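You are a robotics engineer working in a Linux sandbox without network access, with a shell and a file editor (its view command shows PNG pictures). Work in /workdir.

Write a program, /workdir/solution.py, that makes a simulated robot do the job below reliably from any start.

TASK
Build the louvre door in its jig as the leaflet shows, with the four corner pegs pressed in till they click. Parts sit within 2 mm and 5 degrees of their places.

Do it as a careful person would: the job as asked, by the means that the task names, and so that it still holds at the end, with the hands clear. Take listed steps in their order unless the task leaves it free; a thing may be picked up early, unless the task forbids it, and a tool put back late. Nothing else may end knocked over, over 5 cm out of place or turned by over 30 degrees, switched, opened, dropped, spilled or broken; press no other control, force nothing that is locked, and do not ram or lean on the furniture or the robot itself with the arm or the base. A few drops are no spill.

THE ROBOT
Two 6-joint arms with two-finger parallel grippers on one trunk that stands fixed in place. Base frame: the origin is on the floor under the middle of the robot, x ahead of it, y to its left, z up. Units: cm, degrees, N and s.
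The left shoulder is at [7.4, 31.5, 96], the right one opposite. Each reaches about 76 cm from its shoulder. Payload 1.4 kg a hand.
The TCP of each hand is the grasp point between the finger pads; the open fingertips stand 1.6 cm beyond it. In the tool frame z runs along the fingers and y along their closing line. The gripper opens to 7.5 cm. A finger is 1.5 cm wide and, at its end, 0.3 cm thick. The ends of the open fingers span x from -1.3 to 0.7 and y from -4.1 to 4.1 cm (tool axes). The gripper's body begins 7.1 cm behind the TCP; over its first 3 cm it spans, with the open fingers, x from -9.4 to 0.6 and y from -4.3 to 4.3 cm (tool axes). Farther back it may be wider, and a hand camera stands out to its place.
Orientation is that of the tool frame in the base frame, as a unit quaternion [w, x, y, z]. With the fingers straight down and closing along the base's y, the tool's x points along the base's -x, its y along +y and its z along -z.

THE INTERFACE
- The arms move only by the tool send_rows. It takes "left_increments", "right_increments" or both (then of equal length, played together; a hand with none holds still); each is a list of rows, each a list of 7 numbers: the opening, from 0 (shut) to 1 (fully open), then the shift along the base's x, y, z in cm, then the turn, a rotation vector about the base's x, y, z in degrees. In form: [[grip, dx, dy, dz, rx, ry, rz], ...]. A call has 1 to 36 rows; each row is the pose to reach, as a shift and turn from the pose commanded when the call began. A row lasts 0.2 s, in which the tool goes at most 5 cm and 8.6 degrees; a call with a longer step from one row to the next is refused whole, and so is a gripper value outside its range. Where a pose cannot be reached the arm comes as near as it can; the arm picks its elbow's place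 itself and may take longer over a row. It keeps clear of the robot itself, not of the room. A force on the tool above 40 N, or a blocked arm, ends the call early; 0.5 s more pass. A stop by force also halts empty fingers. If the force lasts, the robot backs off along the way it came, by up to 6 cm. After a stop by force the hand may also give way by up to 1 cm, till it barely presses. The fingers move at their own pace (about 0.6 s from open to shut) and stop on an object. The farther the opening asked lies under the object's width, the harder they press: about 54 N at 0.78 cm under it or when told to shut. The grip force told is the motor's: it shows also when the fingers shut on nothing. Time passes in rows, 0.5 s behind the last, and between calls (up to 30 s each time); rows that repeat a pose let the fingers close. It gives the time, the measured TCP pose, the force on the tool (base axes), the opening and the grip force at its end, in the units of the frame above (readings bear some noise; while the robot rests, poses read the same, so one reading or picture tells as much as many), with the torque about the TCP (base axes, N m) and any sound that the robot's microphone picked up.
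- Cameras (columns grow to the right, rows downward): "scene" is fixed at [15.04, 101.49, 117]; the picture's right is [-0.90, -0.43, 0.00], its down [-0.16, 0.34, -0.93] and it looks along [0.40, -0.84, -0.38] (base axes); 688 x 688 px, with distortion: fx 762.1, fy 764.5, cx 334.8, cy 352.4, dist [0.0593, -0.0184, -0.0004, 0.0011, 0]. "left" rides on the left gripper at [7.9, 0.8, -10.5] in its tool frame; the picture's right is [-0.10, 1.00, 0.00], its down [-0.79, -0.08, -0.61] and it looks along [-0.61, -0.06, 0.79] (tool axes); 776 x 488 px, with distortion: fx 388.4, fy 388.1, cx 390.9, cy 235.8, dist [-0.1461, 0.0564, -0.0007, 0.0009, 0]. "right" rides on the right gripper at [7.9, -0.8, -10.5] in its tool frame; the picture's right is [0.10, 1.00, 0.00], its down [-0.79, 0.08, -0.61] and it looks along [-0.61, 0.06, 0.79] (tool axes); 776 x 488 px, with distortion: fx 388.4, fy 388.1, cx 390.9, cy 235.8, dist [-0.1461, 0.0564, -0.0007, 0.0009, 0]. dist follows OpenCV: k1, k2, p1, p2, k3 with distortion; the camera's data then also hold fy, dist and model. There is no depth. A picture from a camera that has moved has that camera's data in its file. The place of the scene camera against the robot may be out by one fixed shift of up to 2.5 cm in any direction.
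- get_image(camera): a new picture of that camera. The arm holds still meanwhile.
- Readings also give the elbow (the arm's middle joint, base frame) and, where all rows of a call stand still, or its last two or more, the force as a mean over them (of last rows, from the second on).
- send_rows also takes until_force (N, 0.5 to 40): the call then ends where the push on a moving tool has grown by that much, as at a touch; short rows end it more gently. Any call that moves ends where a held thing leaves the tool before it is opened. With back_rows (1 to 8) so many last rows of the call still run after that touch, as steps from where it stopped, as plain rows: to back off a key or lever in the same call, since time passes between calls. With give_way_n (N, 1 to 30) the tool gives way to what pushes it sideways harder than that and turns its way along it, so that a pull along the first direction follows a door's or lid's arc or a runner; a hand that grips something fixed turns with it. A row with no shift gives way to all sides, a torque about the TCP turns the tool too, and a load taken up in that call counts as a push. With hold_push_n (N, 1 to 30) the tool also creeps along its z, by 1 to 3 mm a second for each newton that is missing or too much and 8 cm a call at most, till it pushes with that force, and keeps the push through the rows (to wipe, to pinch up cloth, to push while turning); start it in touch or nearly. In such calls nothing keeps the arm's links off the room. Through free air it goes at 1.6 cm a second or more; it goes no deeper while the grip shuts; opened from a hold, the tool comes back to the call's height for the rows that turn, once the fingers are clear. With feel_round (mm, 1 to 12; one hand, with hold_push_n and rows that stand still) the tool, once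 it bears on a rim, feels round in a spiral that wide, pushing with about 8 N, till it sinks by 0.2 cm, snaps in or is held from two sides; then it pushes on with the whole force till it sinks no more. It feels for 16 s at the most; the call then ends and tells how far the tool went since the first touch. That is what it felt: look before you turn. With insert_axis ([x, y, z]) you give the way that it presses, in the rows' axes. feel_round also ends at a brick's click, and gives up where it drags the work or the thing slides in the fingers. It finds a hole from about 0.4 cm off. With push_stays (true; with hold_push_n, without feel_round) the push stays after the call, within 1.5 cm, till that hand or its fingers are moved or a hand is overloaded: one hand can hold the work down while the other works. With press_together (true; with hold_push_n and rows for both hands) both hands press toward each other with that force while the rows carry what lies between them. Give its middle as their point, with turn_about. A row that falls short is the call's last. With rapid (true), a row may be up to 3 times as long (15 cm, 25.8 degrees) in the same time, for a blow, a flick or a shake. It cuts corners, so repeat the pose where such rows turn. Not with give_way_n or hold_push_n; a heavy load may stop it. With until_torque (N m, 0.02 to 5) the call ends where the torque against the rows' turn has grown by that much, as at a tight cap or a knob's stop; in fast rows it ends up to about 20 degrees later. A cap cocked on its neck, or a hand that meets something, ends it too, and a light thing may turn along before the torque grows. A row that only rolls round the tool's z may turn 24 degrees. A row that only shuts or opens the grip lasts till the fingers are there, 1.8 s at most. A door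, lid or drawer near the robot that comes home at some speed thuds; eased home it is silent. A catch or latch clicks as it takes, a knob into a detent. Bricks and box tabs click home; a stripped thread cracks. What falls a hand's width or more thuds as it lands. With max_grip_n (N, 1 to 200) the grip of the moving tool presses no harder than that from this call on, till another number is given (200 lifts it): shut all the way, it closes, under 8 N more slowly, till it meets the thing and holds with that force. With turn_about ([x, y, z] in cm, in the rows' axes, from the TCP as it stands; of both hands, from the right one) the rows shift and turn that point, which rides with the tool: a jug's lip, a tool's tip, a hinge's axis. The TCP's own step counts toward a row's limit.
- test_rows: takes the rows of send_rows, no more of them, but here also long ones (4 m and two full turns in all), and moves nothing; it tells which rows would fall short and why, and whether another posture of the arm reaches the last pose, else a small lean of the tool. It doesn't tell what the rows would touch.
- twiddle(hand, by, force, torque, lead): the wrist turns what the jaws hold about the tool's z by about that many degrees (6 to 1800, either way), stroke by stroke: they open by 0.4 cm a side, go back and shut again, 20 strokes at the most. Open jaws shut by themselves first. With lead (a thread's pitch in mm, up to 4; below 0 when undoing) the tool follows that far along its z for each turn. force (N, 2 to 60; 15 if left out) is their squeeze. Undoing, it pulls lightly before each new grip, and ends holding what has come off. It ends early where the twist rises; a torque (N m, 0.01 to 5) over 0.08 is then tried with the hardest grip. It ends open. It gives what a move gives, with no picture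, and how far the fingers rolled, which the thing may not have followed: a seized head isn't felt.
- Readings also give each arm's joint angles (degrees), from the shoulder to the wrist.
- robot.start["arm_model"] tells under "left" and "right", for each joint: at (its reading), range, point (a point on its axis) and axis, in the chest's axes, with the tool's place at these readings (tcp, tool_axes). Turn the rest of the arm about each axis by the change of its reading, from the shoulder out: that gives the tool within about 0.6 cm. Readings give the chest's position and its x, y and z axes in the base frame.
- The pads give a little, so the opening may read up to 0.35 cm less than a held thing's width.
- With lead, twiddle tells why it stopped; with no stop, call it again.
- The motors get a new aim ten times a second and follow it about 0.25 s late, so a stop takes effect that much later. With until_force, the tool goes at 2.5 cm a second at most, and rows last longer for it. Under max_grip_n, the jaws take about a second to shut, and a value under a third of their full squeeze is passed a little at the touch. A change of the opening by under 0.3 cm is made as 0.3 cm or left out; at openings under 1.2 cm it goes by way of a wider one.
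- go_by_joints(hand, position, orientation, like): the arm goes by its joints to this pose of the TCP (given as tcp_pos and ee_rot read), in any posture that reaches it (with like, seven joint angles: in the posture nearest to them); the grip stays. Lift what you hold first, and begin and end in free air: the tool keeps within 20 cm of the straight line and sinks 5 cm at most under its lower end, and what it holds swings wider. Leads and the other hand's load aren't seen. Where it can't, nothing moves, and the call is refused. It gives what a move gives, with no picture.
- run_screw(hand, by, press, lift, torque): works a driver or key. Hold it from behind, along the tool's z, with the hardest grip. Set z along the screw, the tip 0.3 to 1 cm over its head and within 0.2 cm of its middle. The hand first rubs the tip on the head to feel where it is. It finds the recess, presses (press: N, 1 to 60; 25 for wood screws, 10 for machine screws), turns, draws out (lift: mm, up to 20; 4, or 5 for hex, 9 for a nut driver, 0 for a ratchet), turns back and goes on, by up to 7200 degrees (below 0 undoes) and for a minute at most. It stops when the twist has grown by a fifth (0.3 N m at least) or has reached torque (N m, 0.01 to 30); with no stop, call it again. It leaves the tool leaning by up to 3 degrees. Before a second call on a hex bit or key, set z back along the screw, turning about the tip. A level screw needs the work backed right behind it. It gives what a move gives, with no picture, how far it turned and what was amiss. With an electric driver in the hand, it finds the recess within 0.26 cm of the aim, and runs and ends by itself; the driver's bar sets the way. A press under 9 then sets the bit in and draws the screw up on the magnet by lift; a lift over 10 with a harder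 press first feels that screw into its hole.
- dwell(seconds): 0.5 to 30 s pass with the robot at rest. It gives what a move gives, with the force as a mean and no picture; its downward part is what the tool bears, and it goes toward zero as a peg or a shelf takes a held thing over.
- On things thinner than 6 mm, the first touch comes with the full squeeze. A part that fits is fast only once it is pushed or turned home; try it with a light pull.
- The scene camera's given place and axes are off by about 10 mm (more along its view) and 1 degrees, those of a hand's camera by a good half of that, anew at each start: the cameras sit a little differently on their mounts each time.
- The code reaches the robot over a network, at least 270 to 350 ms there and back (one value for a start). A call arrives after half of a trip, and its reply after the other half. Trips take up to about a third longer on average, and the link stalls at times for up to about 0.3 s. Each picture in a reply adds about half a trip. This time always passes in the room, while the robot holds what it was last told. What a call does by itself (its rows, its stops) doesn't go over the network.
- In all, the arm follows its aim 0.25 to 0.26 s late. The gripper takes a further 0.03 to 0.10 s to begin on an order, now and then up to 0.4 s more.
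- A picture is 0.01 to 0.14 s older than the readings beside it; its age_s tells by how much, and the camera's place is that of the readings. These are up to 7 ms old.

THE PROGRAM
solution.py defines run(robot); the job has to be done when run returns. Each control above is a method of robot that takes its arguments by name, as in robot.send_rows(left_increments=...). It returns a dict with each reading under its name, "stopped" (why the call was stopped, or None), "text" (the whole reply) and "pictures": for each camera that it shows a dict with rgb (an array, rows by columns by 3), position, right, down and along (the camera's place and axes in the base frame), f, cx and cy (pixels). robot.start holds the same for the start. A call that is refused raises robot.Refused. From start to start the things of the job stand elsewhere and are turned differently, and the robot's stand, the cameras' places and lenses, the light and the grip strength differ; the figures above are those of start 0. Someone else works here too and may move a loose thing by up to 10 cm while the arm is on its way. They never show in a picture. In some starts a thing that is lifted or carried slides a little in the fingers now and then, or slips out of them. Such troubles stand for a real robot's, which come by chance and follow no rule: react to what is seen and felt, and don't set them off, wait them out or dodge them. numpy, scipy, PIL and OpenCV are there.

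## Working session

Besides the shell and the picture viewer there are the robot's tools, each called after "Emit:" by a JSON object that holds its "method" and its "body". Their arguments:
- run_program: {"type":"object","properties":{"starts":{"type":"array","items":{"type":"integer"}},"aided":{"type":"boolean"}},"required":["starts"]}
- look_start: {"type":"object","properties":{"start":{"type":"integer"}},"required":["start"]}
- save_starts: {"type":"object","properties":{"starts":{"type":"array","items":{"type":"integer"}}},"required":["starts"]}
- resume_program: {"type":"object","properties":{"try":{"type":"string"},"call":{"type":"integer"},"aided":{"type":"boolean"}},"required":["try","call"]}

Start 0 reads:
time: 0.0
left_tcp_pos: [20.81, 51.21, 102.83]
left_ee_rot: [-0.004, -0.001, 1.0, 0.009]
left_contact_force: [0.8, 0.4, 0.0]
left_torque: [0.02, 0.03, 0.02]
left_gripper_width: 7.49
left_grasp_force: 0.0
left_joint angles: [-47.2, 3.5, 0.0, 90.0, 86.0, 91.0, -47.2]
left_elbow: [8.52, 32.69, 122.3]
right_tcp_pos: [27.33, -1.65, 96.62]
right_ee_rot: [0.003, -0.001, 1.0, -0.003]
right_contact_force: [-0.2, 0.0, -0.1]
right_torque: [0.0, 0.0, 0.0]
right_gripper_width: 7.49
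right_grasp_force: 0.0
right_joint angles: [48.0, 25.0, 0.0, 77.1, 78.0, 90.5, 47.9]
right_elbow: [14.81, -20.21, 119.91]
chest position: [-0.03, -0.01, 96.0]
chest axes: [[1.0, 0.0, 0.0], [0.0, 1.0, 0.0], [0.0, 0.0, 1.0]]
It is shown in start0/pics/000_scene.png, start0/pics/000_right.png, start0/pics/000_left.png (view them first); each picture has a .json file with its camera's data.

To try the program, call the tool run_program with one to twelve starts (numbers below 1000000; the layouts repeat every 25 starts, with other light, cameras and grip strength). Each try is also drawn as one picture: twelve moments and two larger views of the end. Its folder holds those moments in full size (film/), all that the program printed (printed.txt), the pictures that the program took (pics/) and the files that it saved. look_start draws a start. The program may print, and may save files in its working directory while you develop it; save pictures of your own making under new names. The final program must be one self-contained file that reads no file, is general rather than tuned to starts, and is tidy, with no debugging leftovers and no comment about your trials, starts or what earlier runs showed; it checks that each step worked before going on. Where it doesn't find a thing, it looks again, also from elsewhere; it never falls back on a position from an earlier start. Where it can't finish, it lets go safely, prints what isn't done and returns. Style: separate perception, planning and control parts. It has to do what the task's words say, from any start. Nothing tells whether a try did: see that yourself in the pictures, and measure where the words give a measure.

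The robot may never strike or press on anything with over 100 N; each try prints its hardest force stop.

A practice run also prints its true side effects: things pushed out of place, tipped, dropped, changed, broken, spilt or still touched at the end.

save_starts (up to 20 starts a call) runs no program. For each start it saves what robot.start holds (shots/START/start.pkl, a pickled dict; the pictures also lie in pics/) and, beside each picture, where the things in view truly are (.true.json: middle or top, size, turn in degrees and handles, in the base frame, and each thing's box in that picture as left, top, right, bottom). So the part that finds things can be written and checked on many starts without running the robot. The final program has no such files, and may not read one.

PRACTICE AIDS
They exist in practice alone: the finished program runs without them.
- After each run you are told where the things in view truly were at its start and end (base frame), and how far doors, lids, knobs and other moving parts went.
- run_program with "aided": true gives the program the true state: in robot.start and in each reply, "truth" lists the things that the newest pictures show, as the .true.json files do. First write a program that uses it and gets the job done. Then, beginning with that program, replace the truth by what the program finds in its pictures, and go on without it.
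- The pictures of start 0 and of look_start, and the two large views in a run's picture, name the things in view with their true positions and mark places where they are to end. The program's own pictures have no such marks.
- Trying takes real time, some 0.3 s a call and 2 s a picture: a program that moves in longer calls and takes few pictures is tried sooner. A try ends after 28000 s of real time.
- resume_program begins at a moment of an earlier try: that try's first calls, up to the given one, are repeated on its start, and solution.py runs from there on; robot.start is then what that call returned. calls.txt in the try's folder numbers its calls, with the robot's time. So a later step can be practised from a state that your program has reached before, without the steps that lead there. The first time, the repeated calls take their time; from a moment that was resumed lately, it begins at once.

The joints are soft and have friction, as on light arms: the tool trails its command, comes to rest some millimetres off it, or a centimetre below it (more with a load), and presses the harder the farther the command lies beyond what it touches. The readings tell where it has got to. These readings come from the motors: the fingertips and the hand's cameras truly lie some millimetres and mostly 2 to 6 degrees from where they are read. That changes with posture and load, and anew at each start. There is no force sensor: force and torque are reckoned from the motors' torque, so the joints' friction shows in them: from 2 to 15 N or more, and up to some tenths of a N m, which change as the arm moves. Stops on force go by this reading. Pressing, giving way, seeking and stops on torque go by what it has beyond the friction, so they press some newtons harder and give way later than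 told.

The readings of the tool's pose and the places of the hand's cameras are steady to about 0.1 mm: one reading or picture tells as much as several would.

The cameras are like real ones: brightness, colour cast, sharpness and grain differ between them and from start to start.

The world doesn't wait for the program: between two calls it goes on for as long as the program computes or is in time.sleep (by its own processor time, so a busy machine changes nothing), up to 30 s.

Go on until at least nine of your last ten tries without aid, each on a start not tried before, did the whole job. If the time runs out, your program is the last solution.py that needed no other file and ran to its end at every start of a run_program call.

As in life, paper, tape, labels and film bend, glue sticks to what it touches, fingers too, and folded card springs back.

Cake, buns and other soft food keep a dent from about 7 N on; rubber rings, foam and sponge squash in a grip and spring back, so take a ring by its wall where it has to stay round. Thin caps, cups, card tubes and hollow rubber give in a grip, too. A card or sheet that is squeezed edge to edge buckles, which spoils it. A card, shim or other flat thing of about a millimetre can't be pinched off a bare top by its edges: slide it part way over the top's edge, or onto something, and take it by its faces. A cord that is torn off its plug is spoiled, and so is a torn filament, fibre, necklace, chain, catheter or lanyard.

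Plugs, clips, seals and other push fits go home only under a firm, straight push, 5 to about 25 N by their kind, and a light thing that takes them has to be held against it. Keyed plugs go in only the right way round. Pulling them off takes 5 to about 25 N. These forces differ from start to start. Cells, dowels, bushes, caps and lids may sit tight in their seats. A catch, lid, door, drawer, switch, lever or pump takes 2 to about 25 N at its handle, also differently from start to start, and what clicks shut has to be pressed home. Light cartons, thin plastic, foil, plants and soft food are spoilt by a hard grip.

```bash
cd /workdir; ls -laR . | head -50; cat start0/pics/*.json; nproc; free -g; python3 -V
```

```text
.:
total 16
drwxr-xr-x  4 agent agent 4096 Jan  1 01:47 .
drwxr-xr-x 22 root  root  4096 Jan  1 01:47 ..
drwxr-xr-x  2 agent agent 4096 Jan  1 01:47 pics
drwxr-xr-x  3 agent agent 4096 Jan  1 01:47 start0

./pics:
total 8
drwxr-xr-x 2 agent agent 4096 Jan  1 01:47 .
drwxr-xr-x 4 agent agent 4096 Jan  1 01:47 ..

./start0:
total 12
drwxr-xr-x 3 agent agent 4096 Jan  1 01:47 .
drwxr-xr-x 4 agent agent 4096 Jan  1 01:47 ..
drwxr-xr-x 2 agent agent 4096 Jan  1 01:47 pics

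./start0/pics:
total 1900
drwxr-xr-x 2 agent agent   4096 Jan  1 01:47 .
drwxr-xr-x 3 agent agent   4096 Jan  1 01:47 ..
-rw-r--r-- 1 agent agent    275 Jan  1  1970 000_left.json
-rw-r--r-- 1 agent agent 576349 Jan  1  1970 000_left.png
-rw-r--r-- 1 agent agent    274 Jan  1  1970 000_right.json
-rw-r--r-- 1 agent agent 565184 Jan  1  1970 000_right.png
-rw-r--r-- 1 agent agent    274 Jan  1  1970 000_scene.json
-rw-r--r-- 1 agent agent 780499 Jan  1  1970 000_scene.png
{"position": [12.95, 51.74, 113.28], "right": [0.0949, 0.9953, 0.017], "down": [0.7927, -0.0859, 0.6035], "along": [0.6022, -0.0438, -0.7972], "f": 388.4, "cx": 390.9, "cy": 235.8, "fy": 388.1, "dist": [-0.1461, 0.0564, -0.0007, 0.0009, 0], "model": "radial", "age_s": 0.028}{"position": [19.34, -2.33, 107.05], "right": [-0.1001, 0.995, -0.0074], "down": [0.7837, 0.0834, 0.6155], "along": [0.613, 0.0558, -0.7881], "f": 388.4, "cx": 390.9, "cy": 235.8, "fy": 388.1, "dist": [-0.1461, 0.0564, -0.0007, 0.0009, 0], "model": "radial", "age_s": 0.032}{"position": [15.04, 101.49, 117.0], "right": [-0.9028, -0.43, 0.0], "down": [-0.1616, 0.3393, -0.9267], "along": [0.3985, -0.8366, -0.3759], "f": 762.1, "cx": 334.8, "cy": 352.4, "fy": 764.5, "dist": [0.0593, -0.0184, -0.0004, 0.0011, 0], "model": "radial", "age_s": 0.062}2
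               total        used        free      shared  buff/cache   available
Mem:               3           0           3           0           0           3
Swap:              0           0           0
Python 3.13.15
```

View /workdir/start0/pics/000_scene.png

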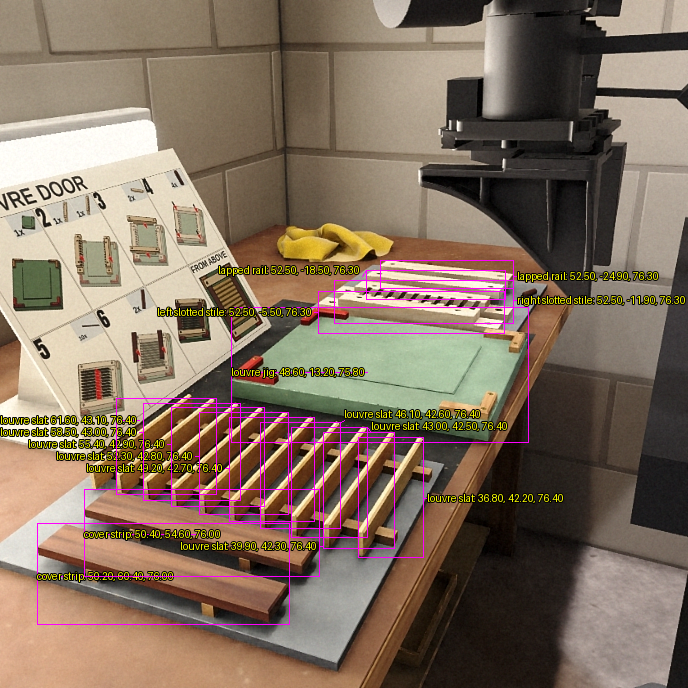

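View /workdir/start0/pics/000_right.png

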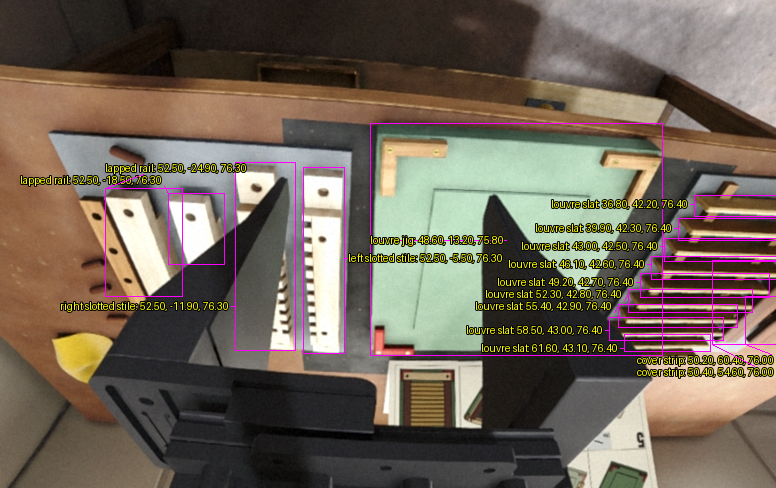

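View /workdir/start0/pics/000_left.png

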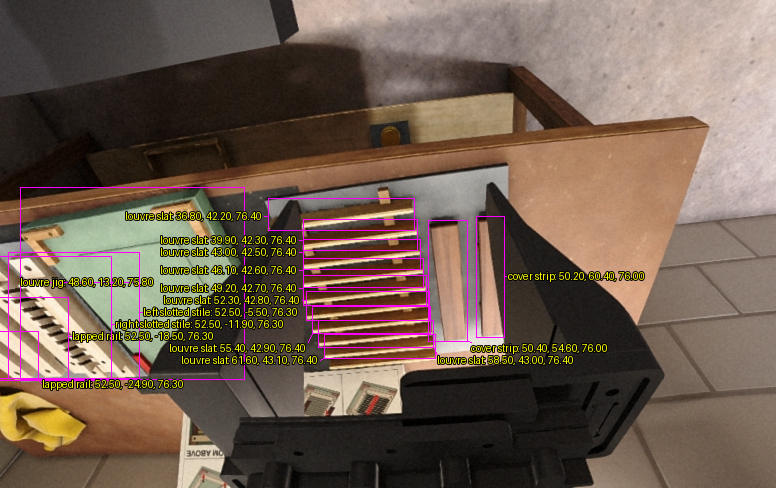

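Emit:
{"method": "save_starts", "body": {"starts": [0,1,2,3,4,5,6,7,8,9,10,11]}}

```text
shots/0: start.pkl, pics/000_scene.true.json, pics/000_right.true.json, pics/000_left.true.json
shots/1: start.pkl, pics/000_scene.true.json, pics/000_right.true.json, pics/000_left.true.json
shots/2: start.pkl, pics/000_scene.true.json, pics/000_right.true.json, pics/000_left.true.json
shots/3: start.pkl, pics/000_scene.true.json, pics/000_right.true.json, pics/000_left.true.json
shots/4: start.pkl, pics/000_scene.true.json, pics/000_right.true.json, pics/000_left.true.json
shots/5: start.pkl, pics/000_scene.true.json, pics/000_right.true.json, pics/000_left.true.json
shots/6: start.pkl, pics/000_scene.true.json, pics/000_right.true.json, pics/000_left.true.json
shots/7: start.pkl, pics/000_scene.true.json, pics/000_right.true.json, pics/000_left.true.json
shots/8: start.pkl, pics/000_scene.true.json, pics/000_right.true.json, pics/000_left.true.json
shots/9: start.pkl, pics/000_scene.true.json, pics/000_right.true.json, pics/000_left.true.json
shots/10: start.pkl, pics/000_scene.true.json, pics/000_right.true.json, pics/000_left.true.json
shots/11: start.pkl, pics/000_scene.true.json, pics/000_right.true.json, pics/000_left.true.json
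```

Emit:
{"method": "look_start", "body": {"start": 1}}

```text
time: 0.0
left_tcp_pos: [30.16, 31.51, 96.56]
left_ee_rot: [0.006, 0.0, 1.0, 0.003]
left_contact_force: [0.6, 0.1, 0.0]
left_torque: [-0.03, -0.01, -0.01]
left_gripper_width: 7.49
left_grasp_force: 0.0
left_joint angles: [-2.9, 2.4, 0.0, 105.2, 71.6, 90.3, -2.8]
left_elbow: [9.09, 30.21, 122.4]
right_tcp_pos: [30.49, -38.13, 96.38]
right_ee_rot: [-0.006, 0.0, 1.0, -0.006]
right_contact_force: [0.3, -0.3, -0.1]
right_torque: [-0.01, -0.01, -0.02]
right_gripper_width: 7.49
right_grasp_force: 0.0
right_joint angles: [-15.3, 6.6, 0.0, 101.4, 72.5, 90.8, -15.3]
right_elbow: [10.89, -31.28, 122.19]
chest position: [-0.01, 0.01, 95.99]
chest axes: [[1.0, 0.0, 0.0], [0.0, 1.0, 0.0], [0.0, 0.0, 1.0]]
pictures: runs/002_start1/pics/000_scene.png, runs/002_start1/pics/000_right.png, runs/002_start1/pics/000_left.png
```

```bash
cd /workdir; cat shots/0/pics/000_scene.true.json; echo; python3 -c "
import pickle
d=pickle.load(open('shots/0/start.pkl','rb'))
for k,v in d.items():
    if k!='pictures': print(k,repr(v))
    else:
        for c,p in v.items(): print(c,{a:(b if a!='rgb' else b.shape) for a,b in p.items()})
"; pip list 2>/dev/null
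```

```text
{"time_s": 0.0, "things": [{"name": "louvre jig", "centre": [48.6, 13.2, 75.8], "size": [26.6, 32.2, 3.6], "yaw": 93.0, "tilt": 0, "foot_top_z": [74.0, 77.6], "box": [231, 307, 528, 442]}, {"name": "left slotted stile", "centre": [52.5, -5.5, 76.3], "size": [3.6, 29.0, 2.8], "yaw": -90.0, "tilt": 0, "foot_top_z": [74.9, 77.7], "box": [318, 291, 504, 333]}, {"name": "lapped rail", "centre": [52.5, -18.5, 76.3], "size": [23.0, 3.6, 2.8], "yaw": 0.0, "tilt": 0, "foot_top_z": [74.9, 77.7], "box": [366, 270, 505, 299]}, {"name": "cover strip", "centre": [50.2, 60.4, 76.0], "size": [3.4, 21.6, 1.9], "yaw": -88.0, "tilt": 0, "foot_top_z": [75.1, 77.0], "box": [37, 523, 289, 624]}, {"name": "right slotted stile", "centre": [52.5, -11.9, 76.3], "size": [3.6, 29.0, 2.8], "yaw": -90.0, "tilt": 0, "foot_top_z": [74.9, 77.7], "box": [334, 280, 513, 323]}, {"name": "lapped rail", "centre": [52.5, -24.9, 76.3], "size": [23.0, 3.6, 2.8], "yaw": 0.0, "tilt": 0, "foot_top_z": [74.9, 77.7], "box": [380, 260, 513, 288]}, {"name": "cover strip", "centre": [50.4, 54.6, 76.0], "size": [3.4, 21.6, 1.9], "yaw": -88.0, "tilt": 0, "foot_top_z": [75.1, 77.0], "box": [84, 489, 319, 576]}, {"name": "louvre slat", "centre": [36.8, 42.2, 76.4], "size": [17.3, 0.6, 2.6], "yaw": -88.0, "tilt": 0, "foot_top_z": [75.1, 77.7], "box": [358, 437, 423, 557]}, {"name": "louvre slat", "centre": [39.9, 42.3, 76.4], "size": [17.3, 0.6, 2.6], "yaw": -88.0, "tilt": 0, "foot_top_z": [75.1, 77.7], "box": [323, 432, 394, 548]}, {"name": "louvre slat", "centre": [43.0, 42.5, 76.4], "size": [17.3, 0.6, 2.6], "yaw": -88.0, "tilt": 0, "foot_top_z": [75.1, 77.7], "box": [291, 427, 367, 537]}, {"name": "louvre slat", "centre": [46.1, 42.6, 76.4], "size": [17.3, 0.6, 2.6], "yaw": -88.0, "tilt": 0, "foot_top_z": [75.1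, 77.7], "box": [260, 422, 340, 528]}, {"name": "louvre slat", "centre": [49.2, 42.7, 76.4], "size": [17.3, 0.6, 2.6], "yaw": -88.0, "tilt": 0, "foot_top_z": [75.1, 77.7], "box": [229, 417, 314, 521]}, {"name": "louvre slat", "centre": [52.3, 42.8, 76.4], "size": [17.3, 0.6, 2.6], "yaw": -88.0, "tilt": 0, "foot_top_z": [75.1, 77.7], "box": [199, 412, 288, 514]}, {"name": "louvre slat", "centre": [55.4, 42.9, 76.4], "size": [17.3, 0.6, 2.6], "yaw": -88.0, "tilt": 0, "foot_top_z": [75.1, 77.7], "box": [171, 407, 264, 506]}, {"name": "louvre slat", "centre": [58.5, 43.0, 76.4], "size": [17.3, 0.6, 2.6], "yaw": -88.0, "tilt": 0, "foot_top_z": [75.1, 77.7], "box": [143, 403, 240, 500]}, {"name": "louvre slat", "centre": [61.6, 43.1, 76.4], "size": [17.3, 0.6, 2.6], "yaw": -88.0, "tilt": 0, "foot_top_z": [75.1, 77.7], "box": [116, 398, 216, 494]}]}
stopped None
text 'time: 0.0\nleft_tcp_pos: [20.81, 51.21, 102.83]\nleft_ee_rot: [-0.004, -0.001, 1.0, 0.009]\nleft_contact_force: [0.8, 0.4, 0.0]\nleft_torque: [0.02, 0.03, 0.02]\nleft_gripper_width: 7.49\nleft_grasp_force: 0.0\nleft_joint angles: [-47.2, 3.5, 0.0, 90.0, 86.0, 91.0, -47.2]\nleft_elbow: [8.52, 32.69, 122.3]\nright_tcp_pos: [27.33, -1.65, 96.62]\nright_ee_rot: [0.003, -0.001, 1.0, -0.003]\nright_contact_force: [-0.2, 0.0, -0.1]\nright_torque: [0.0, 0.0, 0.0]\nright_gripper_width: 7.49\nright_grasp_force: 0.0\nright_joint angles: [48.0, 25.0, 0.0, 77.1, 78.0, 90.5, 47.9]\nright_elbow: [14.81, -20.21, 119.91]\nchest position: [-0.03, -0.01, 96.0]\nchest axes: [[1.0, 0.0, 0.0], [0.0, 1.0, 0.0], [0.0, 0.0, 1.0]]'
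time 0.0
left_tcp_pos [20.81, 51.21, 102.83]
left_ee_rot [-0.004, -0.001, 1.0, 0.009]
left_contact_force [0.8, 0.4, 0.0]
left_torque [0.02, 0.03, 0.02]
left_gripper_width 7.49
left_grasp_force 0.0
left_joint angles [-47.2, 3.5, 0.0, 90.0, 86.0, 91.0, -47.2]
left_elbow [8.52, 32.69, 122.3]
right_tcp_pos [27.33, -1.65, 96.62]
right_ee_rot [0.003, -0.001, 1.0, -0.003]
right_contact_force [-0.2, 0.0, -0.1]
right_torque [0.0, 0.0, 0.0]
right_gripper_width 7.49
right_grasp_force 0.0
right_joint angles [48.0, 25.0, 0.0, 77.1, 78.0, 90.5, 47.9]
right_elbow [14.81, -20.21, 119.91]
chest position [-0.03, -0.01, 96.0]
chest axes [[1.0, 0.0, 0.0], [0.0, 1.0, 0.0], [0.0, 0.0, 1.0]]
scene {'position': array([ 15.04, 101.49, 117.  ]), 'right': array([-0.9028, -0.43  ,  0.    ]), 'down': array([-0.1616,  0.3393, -0.9267]), 'along': array([ 0.3985, -0.8366, -0.3759]), 'f': 762.1, 'cx': 334.8, 'cy': 352.4, 'fy': 764.5, 'dist': array([ 0.0593, -0.0184, -0.0004,  0.0011,  0.    ]), 'model': 'radial', 'age_s': 0.062, 'rgb': (688, 688, 3)}
right {'position': array([ 19.34,  -2.33, 107.05]), 'right': array([-0.1001,  0.995 , -0.0074]), 'down': array([0.7837, 0.0834, 0.6155]), 'along': array([ 0.613 ,  0.0558, -0.7881]), 'f': 388.4, 'cx': 390.9, 'cy': 235.8, 'fy': 388.1, 'dist': array([-0.1461,  0.0564, -0.0007,  0.0009,  0.    ]), 'model': 'radial', 'age_s': 0.032, 'rgb': (488, 776, 3)}
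left {'position': array([ 12.95,  51.74, 113.28]), 'right': array([0.0949, 0.9953, 0.017 ]), 'down': array([ 0.7927, -0.0859,  0.6035]), 'along': array([ 0.6022, -0.0438, -0.7972]), 'f': 388.4, 'cx': 390.9, 'cy': 235.8, 'fy': 388.1, 'dist': array([-0.1461,  0.0564, -0.0007,  0.0009,  0.    ]), 'model': 'radial', 'age_s': 0.028, 'rgb': (488, 776, 3)}
arm_model {'left': {'at': [-47.24, 3.54, 0.0, 90.04, 86.0, 91.04, -47.16], 'range': [[-148.0, 173.0], [-88.0, 118.0], [0.0, 0.0], [2.0, 175.0], [-88.0, 88.0], [2.0, 178.0], [-118.0, 118.0]], 'point': [[6.0, 30.0, -4.09], [7.36, 31.47, 0.0], [7.36, 31.47, 0.0], [8.47, 32.66, 26.35], [25.32, 50.89, 30.81], [28.04, 53.83, 23.44], [25.33, 50.99, 19.88]], 'axis': [[0.0, 0.0, -1.0], [-0.7342, 0.6789, 0.0], [0.0, 0.0, 0.0], [-0.7342, 0.6789, 0.0], [-0.7342, 0.6789, 0.0], [0.6789, 0.7342, 0.0073], [0.0083, -0.0177, 0.9998]], 'slides': [False, False, False, False, False, False, False], 'tcp': [20.82, 51.22, 6.82], 'tool_axes': [[-1.0, -0.0015, 0.0083], [-0.0014, 0.9998, 0.0177], [-0.0083, 0.0177, -0.9998]]}, 'right': {'at': [48.01, 24.95, 0.0, 77.15, 77.99, 90.52, 47.94], 'range': [[-148.0, 173.0], [-88.0, 118.0], [0.0, 0.0], [2.0, 175.0], [-88.0, 88.0], [2.0, 178.0], [-118.0, 118.0]], 'point': [[6.0, -30.0, -4.09], [7.34, -28.51, 0.0], [7.34, -28.51, 0.0], [14.79, -20.23, 23.94], [31.65, -1.49, 24.67], [34.29, 1.43, 17.26], [31.67, -1.53, 13.74]], 'axis': [[0.0, 0.0, 1.0], [-0.7433, 0.669, 0.0], [0.0, 0.0, 0.0], [-0.7433, 0.669, 0.0], [-0.7433, 0.669, 0.0], [-0.669, -0.7433, 0.0016], [0.0057, -0.0073, -1.0]], 'slides': [False, False, False, False, False, False, False], 'tcp': [27.34, -1.63, 0.61], 'tool_axes': [[-1.0, -0.0013, -0.0057], [-0.0013, 1.0, -0.0073], [0.0057, -0.0073, -1.0]]}}
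```

View /workdir/runs/002_start1/pics/000_scene.png

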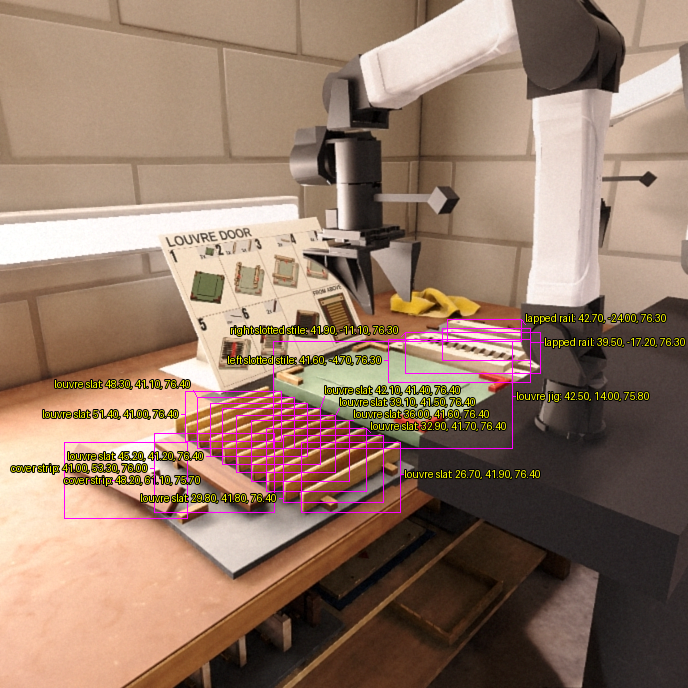

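```bash
cd /workdir; cat > summ.py <<'E'
import json,sys,pickle
for s in map(int,sys.argv[1:]):
    th={}
    for c in ['scene','right','left']:
        for t in json.load(open(f'shots/{s}/pics/000_{c}.true.json'))['things']:
            th[(t['name'],tuple(t['centre']))]=t
    d=pickle.load(open(f'shots/{s}/start.pkl','rb'))
    print('== start',s,'L',d['left_tcp_pos'],'R',d['right_tcp_pos'],'chest',d['chest position'], 'scene',d['pictures']['scene']['position'])
    sl=[t for k,t in sorted(th.items()) if t['name']=='louvre slat']
    for k,t in sorted(th.items()):
        if t['name']=='louvre slat' and t is not sl[0] and t is not sl[-1]: continue
        print('  ',t['name'],t['centre'],t['size'],t['yaw'],t['tilt'],t['foot_top_z'],{a:b for a,b in t.items() if a not in('name','centre','size','yaw','tilt','foot_top_z','box')})
    print('   nslats',len(sl))
E
python3 summ.py 0 1 2 3 4 5 6 7 8 9 10 11
python3 -c "
from PIL import Image
W=Image.new('RGB',(688*3,688*2))
for k in range(2):
  for i in range(6):
    W.paste(Image.open(f'shots/{i+6*k}/pics/000_scene.png'),(688*(i%3),688*(i//3)))
  W.save(f'pics/m{k}.png')
"
```

```text
== start 0 L [20.81, 51.21, 102.83] R [27.33, -1.65, 96.62] chest [-0.03, -0.01, 96.0] scene [ 15.04 101.49 117.  ]
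   cover strip [50.2, 60.4, 76.0] [3.4, 21.6, 1.9] -88.0 0 [75.1, 77.0] {}
   cover strip [50.4, 54.6, 76.0] [3.4, 21.6, 1.9] -88.0 0 [75.1, 77.0] {}
   lapped rail [52.5, -24.9, 76.3] [23.0, 3.6, 2.8] 0.0 0 [74.9, 77.7] {}
   lapped rail [52.5, -18.5, 76.3] [23.0, 3.6, 2.8] 0.0 0 [74.9, 77.7] {}
   left slotted stile [52.5, -5.5, 76.3] [3.6, 29.0, 2.8] -90.0 0 [74.9, 77.7] {}
   louvre jig [48.6, 13.2, 75.8] [26.6, 32.2, 3.6] 93.0 0 [74.0, 77.6] {}
   louvre slat [36.8, 42.2, 76.4] [17.3, 0.6, 2.6] -88.0 0 [75.1, 77.7] {}
   louvre slat [61.6, 43.1, 76.4] [17.3, 0.6, 2.6] -88.0 0 [75.1, 77.7] {}
   right slotted stile [52.5, -11.9, 76.3] [3.6, 29.0, 2.8] -90.0 0 [74.9, 77.7] {}
   nslats 9
== start 1 L [30.16, 31.51, 96.56] R [30.49, -38.13, 96.38] chest [-0.01, 0.01, 95.99] scene [-14.82  89.19 114.1 ]
   cover strip [41.0, 53.3, 76.0] [3.4, 21.6, 1.9] -92.0 0 [75.1, 77.0] {}
   cover strip [48.2, 61.1, 75.7] [3.4, 21.6, 1.9] 99.0 43 [73.3, 78.0] {}
   lapped rail [39.5, -17.2, 76.3] [23.0, 3.6, 2.8] -175.0 0 [74.9, 77.7] {}
   lapped rail [42.7, -24.0, 76.3] [23.0, 3.6, 2.8] 3.0 0 [74.9, 77.7] {}
   left slotted stile [41.6, -4.7, 76.3] [3.6, 29.0, 2.8] -87.0 0 [74.9, 77.7] {}
   louvre jig [42.5, 14.0, 75.8] [26.6, 32.2, 3.6] -90.0 0 [74.0, 77.6] {}
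   louvre slat [26.7, 41.9, 76.4] [17.3, 0.6, 2.6] -92.0 0 [75.1, 77.7] {}
   louvre slat [51.4, 41.0, 76.4] [17.3, 0.6, 2.6] -92.0 0 [75.1, 77.7] {}
   right slotted stile [41.9, -11.1, 76.3] [3.6, 29.0, 2.8] -87.0 0 [74.9, 77.7] {}
   nslats 9
== start 2 L [28.71, 31.66, 96.62] R [30.56, -38.37, 96.23] chest [0.02, 0.01, 96.0] scene [-15.46 122.07 123.79]
   cover strip [44.8, 59.7, 76.0] [3.4, 21.6, 1.9] -85.0 0 [75.1, 77.0] {}
   cover strip [45.4, 54.0, 76.0] [3.4, 21.6, 1.9] -85.0 0 [75.1, 77.0] {}
   lapped rail [47.5, -24.9, 76.3] [23.0, 3.6, 2.8] 0.0 0 [74.9, 77.7] {}
   lapped rail [47.5, -18.5, 76.3] [23.0, 3.6, 2.8] 0.0 0 [74.9, 77.7] {}
   left slotted stile [47.5, -5.5, 76.3] [3.6, 29.0, 2.8] -90.0 0 [74.9, 77.7] {}
   louvre jig [47.5, 14.0, 75.8] [26.6, 32.2, 3.6] -90.0 0 [74.0, 77.6] {}
   louvre slat [32.6, 40.8, 76.4] [17.3, 0.6, 2.6] -85.0 0 [75.1, 77.7] {}
   louvre slat [57.3, 43.1, 76.4] [17.3, 0.6, 2.6] -85.0 0 [75.1, 77.7] {}
   right slotted stile [47.5, -11.9, 76.3] [3.6, 29.0, 2.8] -90.0 0 [74.9, 77.7] {}
   nslats 9
== start 3 L [33.73, 31.73, 99.2] R [30.59, -37.81, 96.26] chest [0.02, 0.01, 96.0] scene [  7.47 132.04 125.54]
   cover strip [45.6, 60.1, 76.0] [3.4, 21.6, 1.9] -87.0 0 [75.1, 77.0] {}
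   cover strip [45.8, 54.3, 76.0] [3.4, 21.6, 1.9] -87.0 0 [75.1, 77.0] {}
   lapped rail [47.5, -24.9, 76.3] [23.0, 3.6, 2.8] 0.0 0 [74.9, 77.7] {}
   lapped rail [47.5, -18.5, 76.3] [23.0, 3.6, 2.8] 0.0 0 [74.9, 77.7] {}
   left slotted stile [47.5, -5.5, 76.3] [3.6, 29.0, 2.8] -90.0 0 [74.9, 77.7] {}
   louvre jig [47.5, 14.0, 75.8] [26.6, 32.2, 3.6] -90.0 0 [74.0, 77.6] {}
   louvre slat [32.5, 41.8, 76.4] [17.3, 0.6, 2.6] -87.0 0 [75.1, 77.7] {}
   louvre slat [57.2, 42.9, 76.4] [17.3, 0.6, 2.6] -87.0 0 [75.1, 77.7] {}
   right slotted stile [47.5, -11.9, 76.3] [3.6, 29.0, 2.8] -90.0 0 [74.9, 77.7] {}
   nslats 9
== start 4 L [30.11, 14.49, 96.6] R [25.41, -9.74, 100.84] chest [0.02, -0.01, 96.01] scene [-36.03  96.96 128.49]
   cover strip [46.5, 44.8, 76.0] [3.4, 21.6, 1.9] -93.0 0 [75.1, 77.0] {}
   cover strip [46.8, 50.6, 76.0] [3.4, 21.6, 1.9] -93.0 0 [75.1, 77.0] {}
   lapped rail [47.5, -34.9, 76.3] [23.0, 3.6, 2.8] 0.0 0 [74.9, 77.7] {}
   lapped rail [49.6, -27.3, 76.3] [23.0, 3.6, 2.8] -180.0 0 [74.9, 77.7] {}
   left slotted stile [47.5, -15.5, 76.3] [3.6, 29.0, 2.8] -90.0 0 [74.9, 77.7] {}
   louvre jig [47.5, 4.0, 75.8] [26.6, 32.2, 3.6] -90.0 0 [74.0, 77.6] {}
   louvre slat [31.9, 33.6, 76.4] [17.3, 0.6, 2.6] -93.0 0 [75.1, 77.7] {}
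   louvre slat [56.7, 32.3, 76.4] [17.3, 0.6, 2.6] -93.0 0 [75.1, 77.7] {}
   right slotted stile [47.5, -21.9, 76.3] [3.6, 29.0, 2.8] -90.0 0 [74.9, 77.7] {}
   nslats 9
== start 5 L [26.72, 45.72, 96.45] R [25.72, -46.95, 100.08] chest [0.0, 0.0, 96.03] scene [-40.02  89.7  115.86]
   cover strip [45.1, 41.4, 76.0] [3.4, 21.6, 1.9] -89.0 0 [75.1, 77.0] {}
   cover strip [45.2, 35.6, 76.0] [3.4, 21.6, 1.9] -89.0 0 [75.1, 77.0] {}
   lapped rail [47.5, -39.9, 76.3] [23.0, 3.6, 2.8] 0.0 0 [74.9, 77.7] {}
   lapped rail [47.5, -33.5, 76.3] [23.0, 3.6, 2.8] 0.0 0 [74.9, 77.7] {}
   left slotted stile [47.5, -20.5, 76.3] [3.6, 29.0, 2.8] -90.0 0 [74.9, 77.7] {}
   louvre jig [47.5, -1.0, 75.8] [26.6, 32.2, 3.6] -90.0 0 [74.0, 77.6] {}
   louvre slat [31.4, 23.6, 76.4] [17.3, 0.6, 2.6] -89.0 0 [75.1, 77.7] {}
   louvre slat [56.2, 23.8, 76.4] [17.3, 0.6, 2.6] -89.0 0 [75.1, 77.7] {}
   right slotted stile [47.5, -26.9, 76.3] [3.6, 29.0, 2.8] -90.0 0 [74.9, 77.7] {}
   nslats 9
== start 6 L [28.68, 17.12, 101.98] R [31.58, -10.6, 96.62] chest [-0.01, 0.01, 95.99] scene [-35.78  95.71 142.29]
   cover strip [35.7, 47.9, 76.0] [3.4, 21.6, 1.9] -84.0 0 [75.1, 77.0] {}
   cover strip [36.4, 42.1, 76.0] [3.4, 21.6, 1.9] -84.0 0 [75.1, 77.0] {}
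   lapped rail [37.5, -34.9, 76.3] [23.0, 3.6, 2.8] 0.0 0 [74.9, 77.7] {}
   lapped rail [37.5, -28.5, 76.3] [23.0, 3.6, 2.8] 0.0 0 [74.9, 77.7] {}
   left slotted stile [37.5, -15.5, 76.3] [3.6, 29.0, 2.8] -90.0 0 [74.9, 77.7] {}
   louvre jig [37.5, 4.0, 75.8] [26.6, 32.2, 3.6] -90.0 0 [74.0, 77.6] {}
   louvre slat [23.9, 28.8, 76.4] [17.3, 0.6, 2.6] -84.0 0 [75.1, 77.7] {}
   louvre slat [48.5, 31.5, 76.4] [17.3, 0.6, 2.6] -84.0 0 [75.1, 77.7] {}
   right slotted stile [37.5, -21.9, 76.3] [3.6, 29.0, 2.8] -90.0 0 [74.9, 77.7] {}
   nslats 9
== start 7 L [19.91, 52.04, 99.96] R [30.35, -39.17, 96.33] chest [-0.0, 0.0, 96.0] scene [  7.45  94.04 110.77]
   cover strip [47.7, 56.2, 76.0] [3.4, 21.6, 1.9] 86.0 0 [75.1, 77.0] {}
   cover strip [48.4, 51.0, 76.0] [3.4, 21.6, 1.9] -92.0 0 [75.1, 77.0] {}
   lapped rail [46.8, -24.6, 76.3] [23.0, 3.6, 2.8] 1.0 0 [74.9, 77.7] {}
   lapped rail [57.9, -17.6, 76.3] [23.0, 3.6, 2.8] -1.0 0 [74.9, 77.7] {}
   left slotted stile [46.6, -5.2, 76.3] [3.6, 29.0, 2.8] -89.0 0 [74.9, 77.7] {}
   louvre jig [47.5, 14.0, 75.8] [26.6, 32.2, 3.6] -90.0 0 [74.0, 77.6] {}
   louvre slat [34.0, 39.6, 76.4] [17.3, 0.6, 2.6] -92.0 0 [75.1, 77.7] {}
   louvre slat [58.8, 38.8, 76.4] [17.3, 0.6, 2.6] -92.0 0 [75.1, 77.7] {}
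   right slotted stile [46.7, -11.6, 76.3] [3.6, 29.0, 2.8] -89.0 0 [74.9, 77.7] {}
   nslats 9
== start 8 L [25.83, 29.96, 98.76] R [27.24, -0.25, 96.57] chest [0.02, 0.0, 95.98] scene [ -0.53  98.85 124.25]
   cover strip [21.7, 61.1, 74.9] [3.4, 21.6, 1.9] -81.0 33 [73.2, 76.7] {}
   cover strip [31.1, 53.0, 76.0] [3.4, 21.6, 1.9] -82.0 0 [75.1, 77.0] {}
   lapped rail [32.3, -24.2, 76.3] [23.0, 3.6, 2.8] 0.0 0 [74.9, 77.7] {}
   lapped rail [32.3, -17.8, 76.3] [23.0, 3.6, 2.8] 0.0 0 [74.9, 77.7] {}
   left slotted stile [32.2, -4.8, 76.3] [3.6, 29.0, 2.8] -90.0 0 [74.9, 77.7] {}
   louvre jig [32.5, 14.0, 75.8] [26.6, 32.2, 3.6] -90.0 0 [74.0, 77.6] {}
   louvre slat [18.8, 39.3, 76.4] [17.3, 0.6, 2.6] -82.0 0 [75.1, 77.7] {}
   louvre slat [43.4, 42.6, 76.4] [17.3, 0.6, 2.6] -82.0 0 [75.1, 77.7] {}
   right slotted stile [32.2, -11.2, 76.3] [3.6, 29.0, 2.8] -90.0 0 [74.9, 77.7] {}
   nslats 9
== start 9 L [34.47, 19.3, 96.52] R [26.8, -5.65, 96.6] chest [-0.02, -0.0, 95.99] scene [ 12.79  91.79 127.42]
   cover strip [34.8, 53.9, 75.0] [3.4, 21.6, 1.9] -88.0 180 [74.0, 75.9] {}
   cover strip [40.3, 41.7, 76.0] [3.4, 21.6, 1.9] -90.0 0 [75.1, 77.0] {}
   lapped rail [42.5, -28.5, 76.3] [23.0, 3.6, 2.8] 0.0 0 [74.9, 77.7] {}
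   lapped rail [47.7, -35.7, 76.3] [23.0, 3.6, 2.8] -179.0 0 [74.9, 77.7] {}
   left slotted stile [42.5, -15.5, 76.3] [3.6, 29.0, 2.8] -90.0 0 [74.9, 77.7] {}
   louvre jig [42.5, 4.0, 75.8] [26.6, 32.2, 3.6] -90.0 0 [74.0, 77.6] {}
   louvre slat [26.3, 29.9, 76.4] [17.3, 0.6, 2.6] -90.0 0 [75.1, 77.7] {}
   louvre slat [51.1, 29.7, 76.4] [17.3, 0.6, 2.6] -90.0 0 [75.1, 77.7] {}
   right slotted stile [42.5, -21.9, 76.3] [3.6, 29.0, 2.8] -90.0 0 [74.9, 77.7] {}
   nslats 9
== start 10 L [31.47, 23.94, 103.11] R [27.04, -3.42, 96.62] chest [-0.01, -0.01, 96.02] scene [ -5.27  89.08 120.45]
   cover strip [37.0, 48.2, 76.0] [3.4, 21.6, 1.9] -90.0 0 [75.1, 77.0] {}
   cover strip [37.0, 54.0, 76.0] [3.4, 21.6, 1.9] -90.0 0 [75.1, 77.0] {}
   lapped rail [37.5, -29.9, 76.3] [23.0, 3.6, 2.8] 0.0 0 [74.9, 77.7] {}
   lapped rail [37.5, -23.5, 76.3] [23.0, 3.6, 2.8] 0.0 0 [74.9, 77.7] {}
   left slotted stile [37.5, -10.5, 76.3] [3.6, 29.0, 2.8] -90.0 0 [74.9, 77.7] {}
   louvre jig [37.5, 9.0, 75.8] [26.6, 32.2, 3.6] -90.0 0 [74.0, 77.6] {}
   louvre slat [23.0, 36.3, 76.4] [17.3, 0.6, 2.6] -90.0 0 [75.1, 77.7] {}
   louvre slat [47.8, 36.3, 76.4] [17.3, 0.6, 2.6] -90.0 0 [75.1, 77.7] {}
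   right slotted stile [34.2, -16.2, 76.3] [3.6, 29.0, 2.8] 93.0 0 [74.9, 77.7] {}
   nslats 9
== start 11 L [35.36, 25.33, 96.62] R [30.05, -39.54, 96.39] chest [-0.01, 0.01, 96.01] scene [  1.98  98.95 105.85]
   cover strip [40.3, 59.6, 75.6] [3.4, 21.6, 1.9] 72.0 5 [73.8, 77.4] {}
   cover strip [40.7, 50.6, 76.0] [3.4, 21.6, 1.9] -90.0 0 [75.1, 77.0] {}
   lapped rail [43.3, -18.1, 76.3] [23.0, 3.6, 2.8] -1.0 0 [74.9, 77.7] {}
   lapped rail [45.1, -24.7, 76.3] [23.0, 3.6, 2.8] -5.0 0 [74.9, 77.7] {}
   left slotted stile [43.6, -5.1, 76.3] [3.6, 29.0, 2.8] -91.0 0 [74.9, 77.7] {}
   louvre jig [42.5, 14.0, 75.8] [26.6, 32.2, 3.6] -90.0 0 [74.0, 77.6] {}
   louvre slat [26.8, 38.8, 76.4] [17.3, 0.6, 2.6] -90.0 0 [75.1, 77.7] {}
   louvre slat [51.6, 38.7, 76.4] [17.3, 0.6, 2.6] -90.0 0 [75.1, 77.7] {}
   right slotted stile [43.4, -11.5, 76.3] [3.6, 29.0, 2.8] -91.0 0 [74.9, 77.7] {}
   nslats 9
```

View /workdir/pics/m0.png

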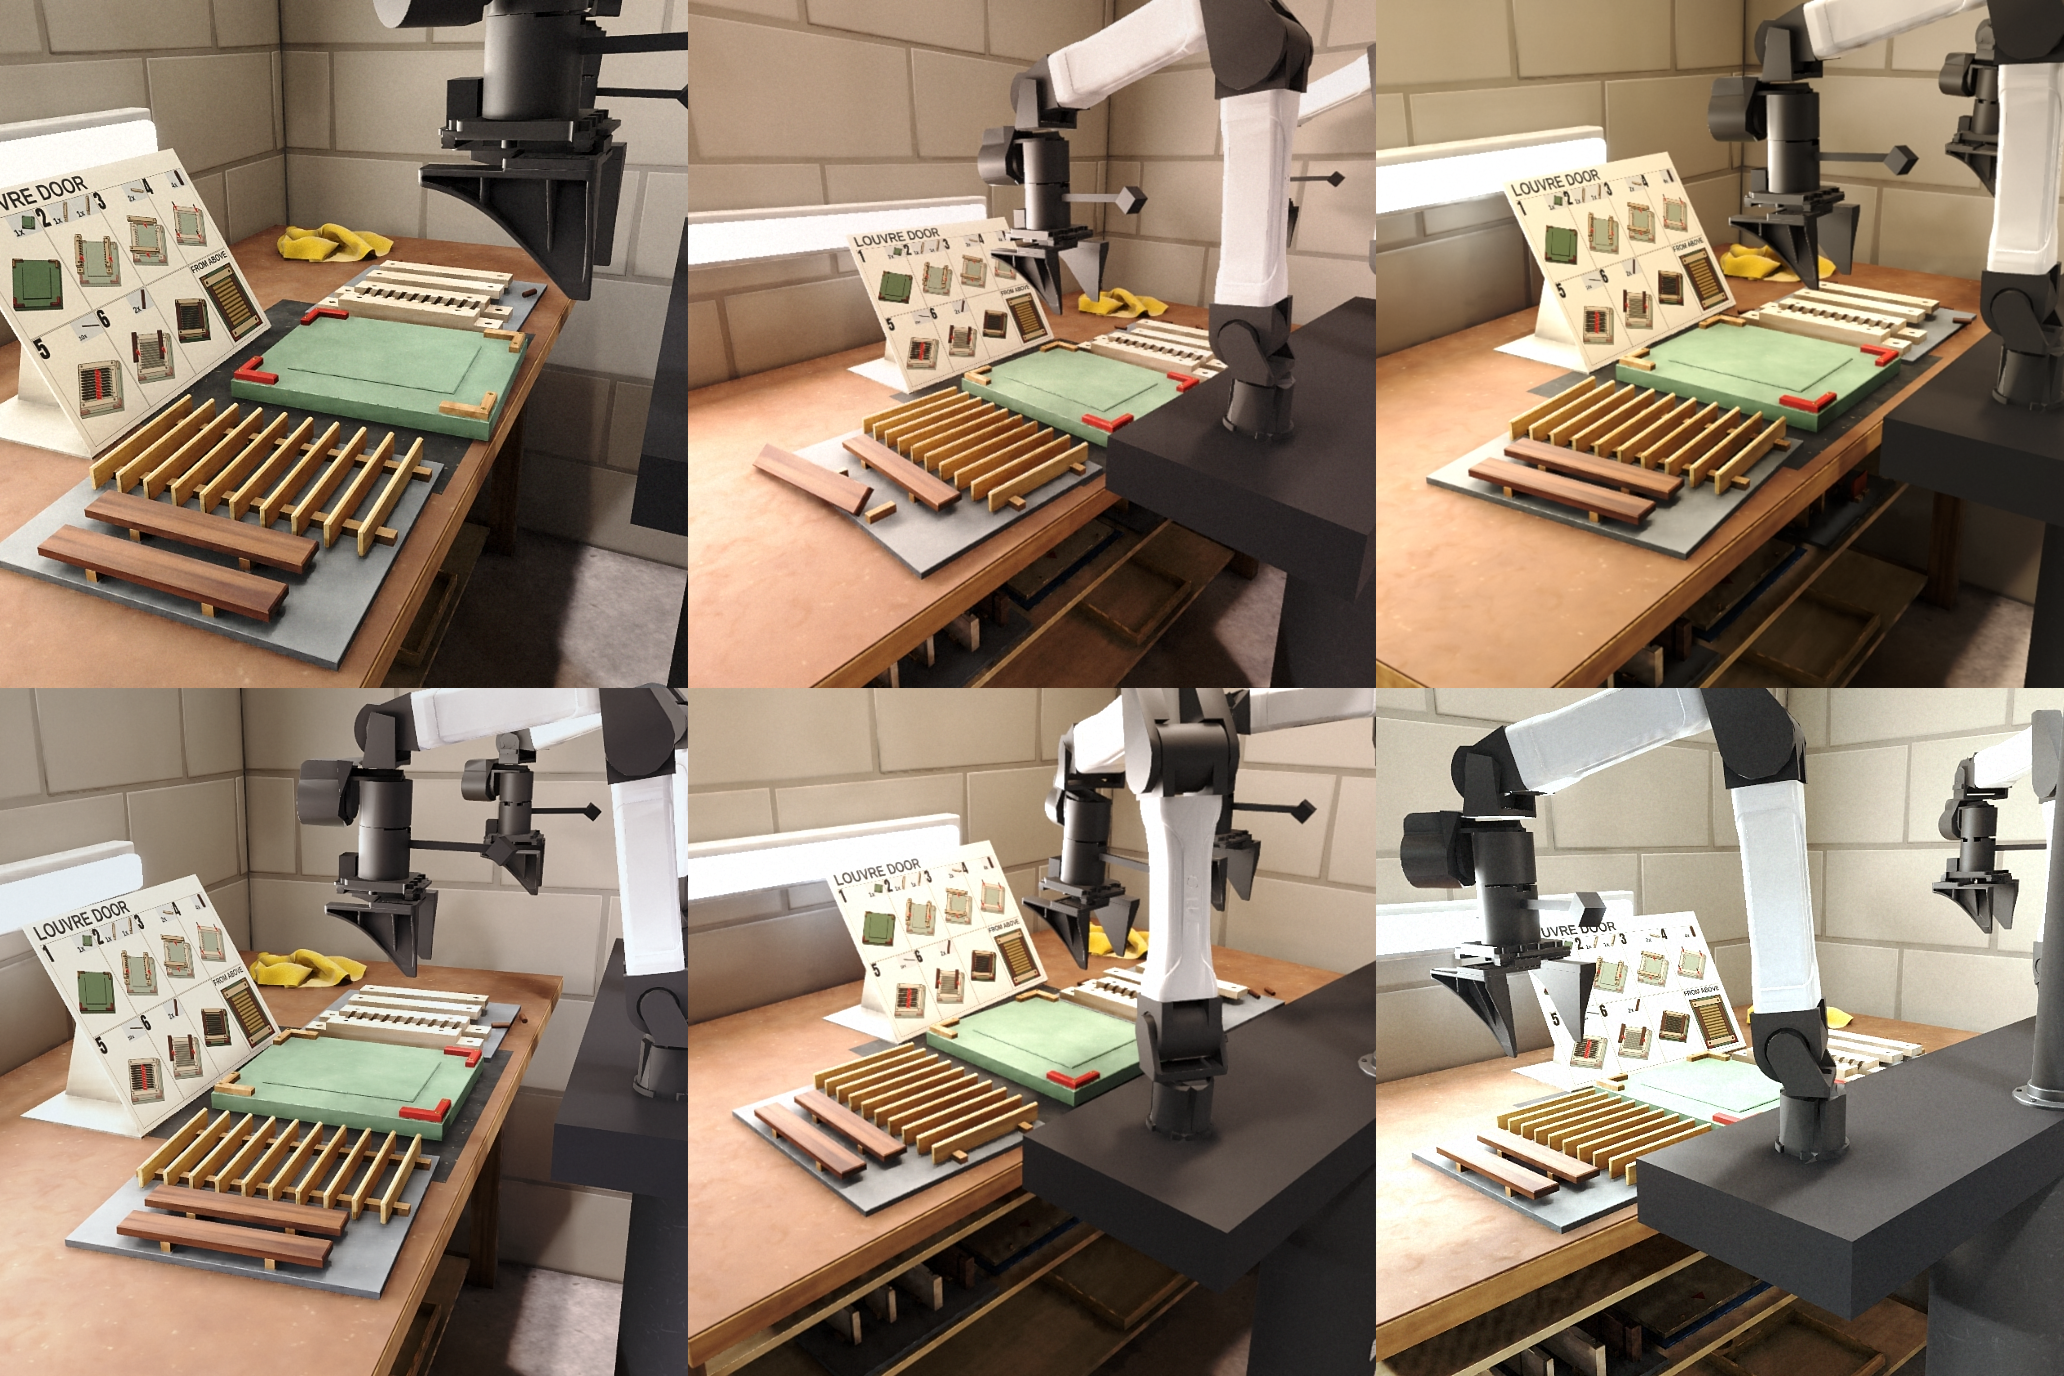

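Emit:
{"method": "save_starts", "body": {"starts": [12,13,14,15,16,17,18,19,20,21,22,23,24,25,26]}}

```text
shots/12: start.pkl, pics/000_scene.true.json, pics/000_right.true.json, pics/000_left.true.json
shots/13: start.pkl, pics/000_scene.true.json, pics/000_right.true.json, pics/000_left.true.json
shots/14: start.pkl, pics/000_scene.true.json, pics/000_right.true.json, pics/000_left.true.json
shots/15: start.pkl, pics/000_scene.true.json, pics/000_right.true.json, pics/000_left.true.json
shots/16: start.pkl, pics/000_scene.true.json, pics/000_right.true.json, pics/000_left.true.json
shots/17: start.pkl, pics/000_scene.true.json, pics/000_right.true.json, pics/000_left.true.json
shots/18: start.pkl, pics/000_scene.true.json, pics/000_right.true.json, pics/000_left.true.json
shots/19: start.pkl, pics/000_scene.true.json, pics/000_right.true.json, pics/000_left.true.json
shots/20: start.pkl, pics/000_scene.true.json, pics/000_right.true.json, pics/000_left.true.json
shots/21: start.pkl, pics/000_scene.true.json, pics/000_right.true.json, pics/000_left.true.json
shots/22: start.pkl, pics/000_scene.true.json, pics/000_right.true.json, pics/000_left.true.json
shots/23: start.pkl, pics/000_scene.true.json, pics/000_right.true.json, pics/000_left.true.json
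shots/24: start.pkl, pics/000_scene.true.json, pics/000_right.true.json, pics/000_left.true.json
shots/25: start.pkl, pics/000_scene.true.json, pics/000_right.true.json, pics/000_left.true.json
shots/26: start.pkl, pics/000_scene.true.json, pics/000_right.true.json, pics/000_left.true.json
```

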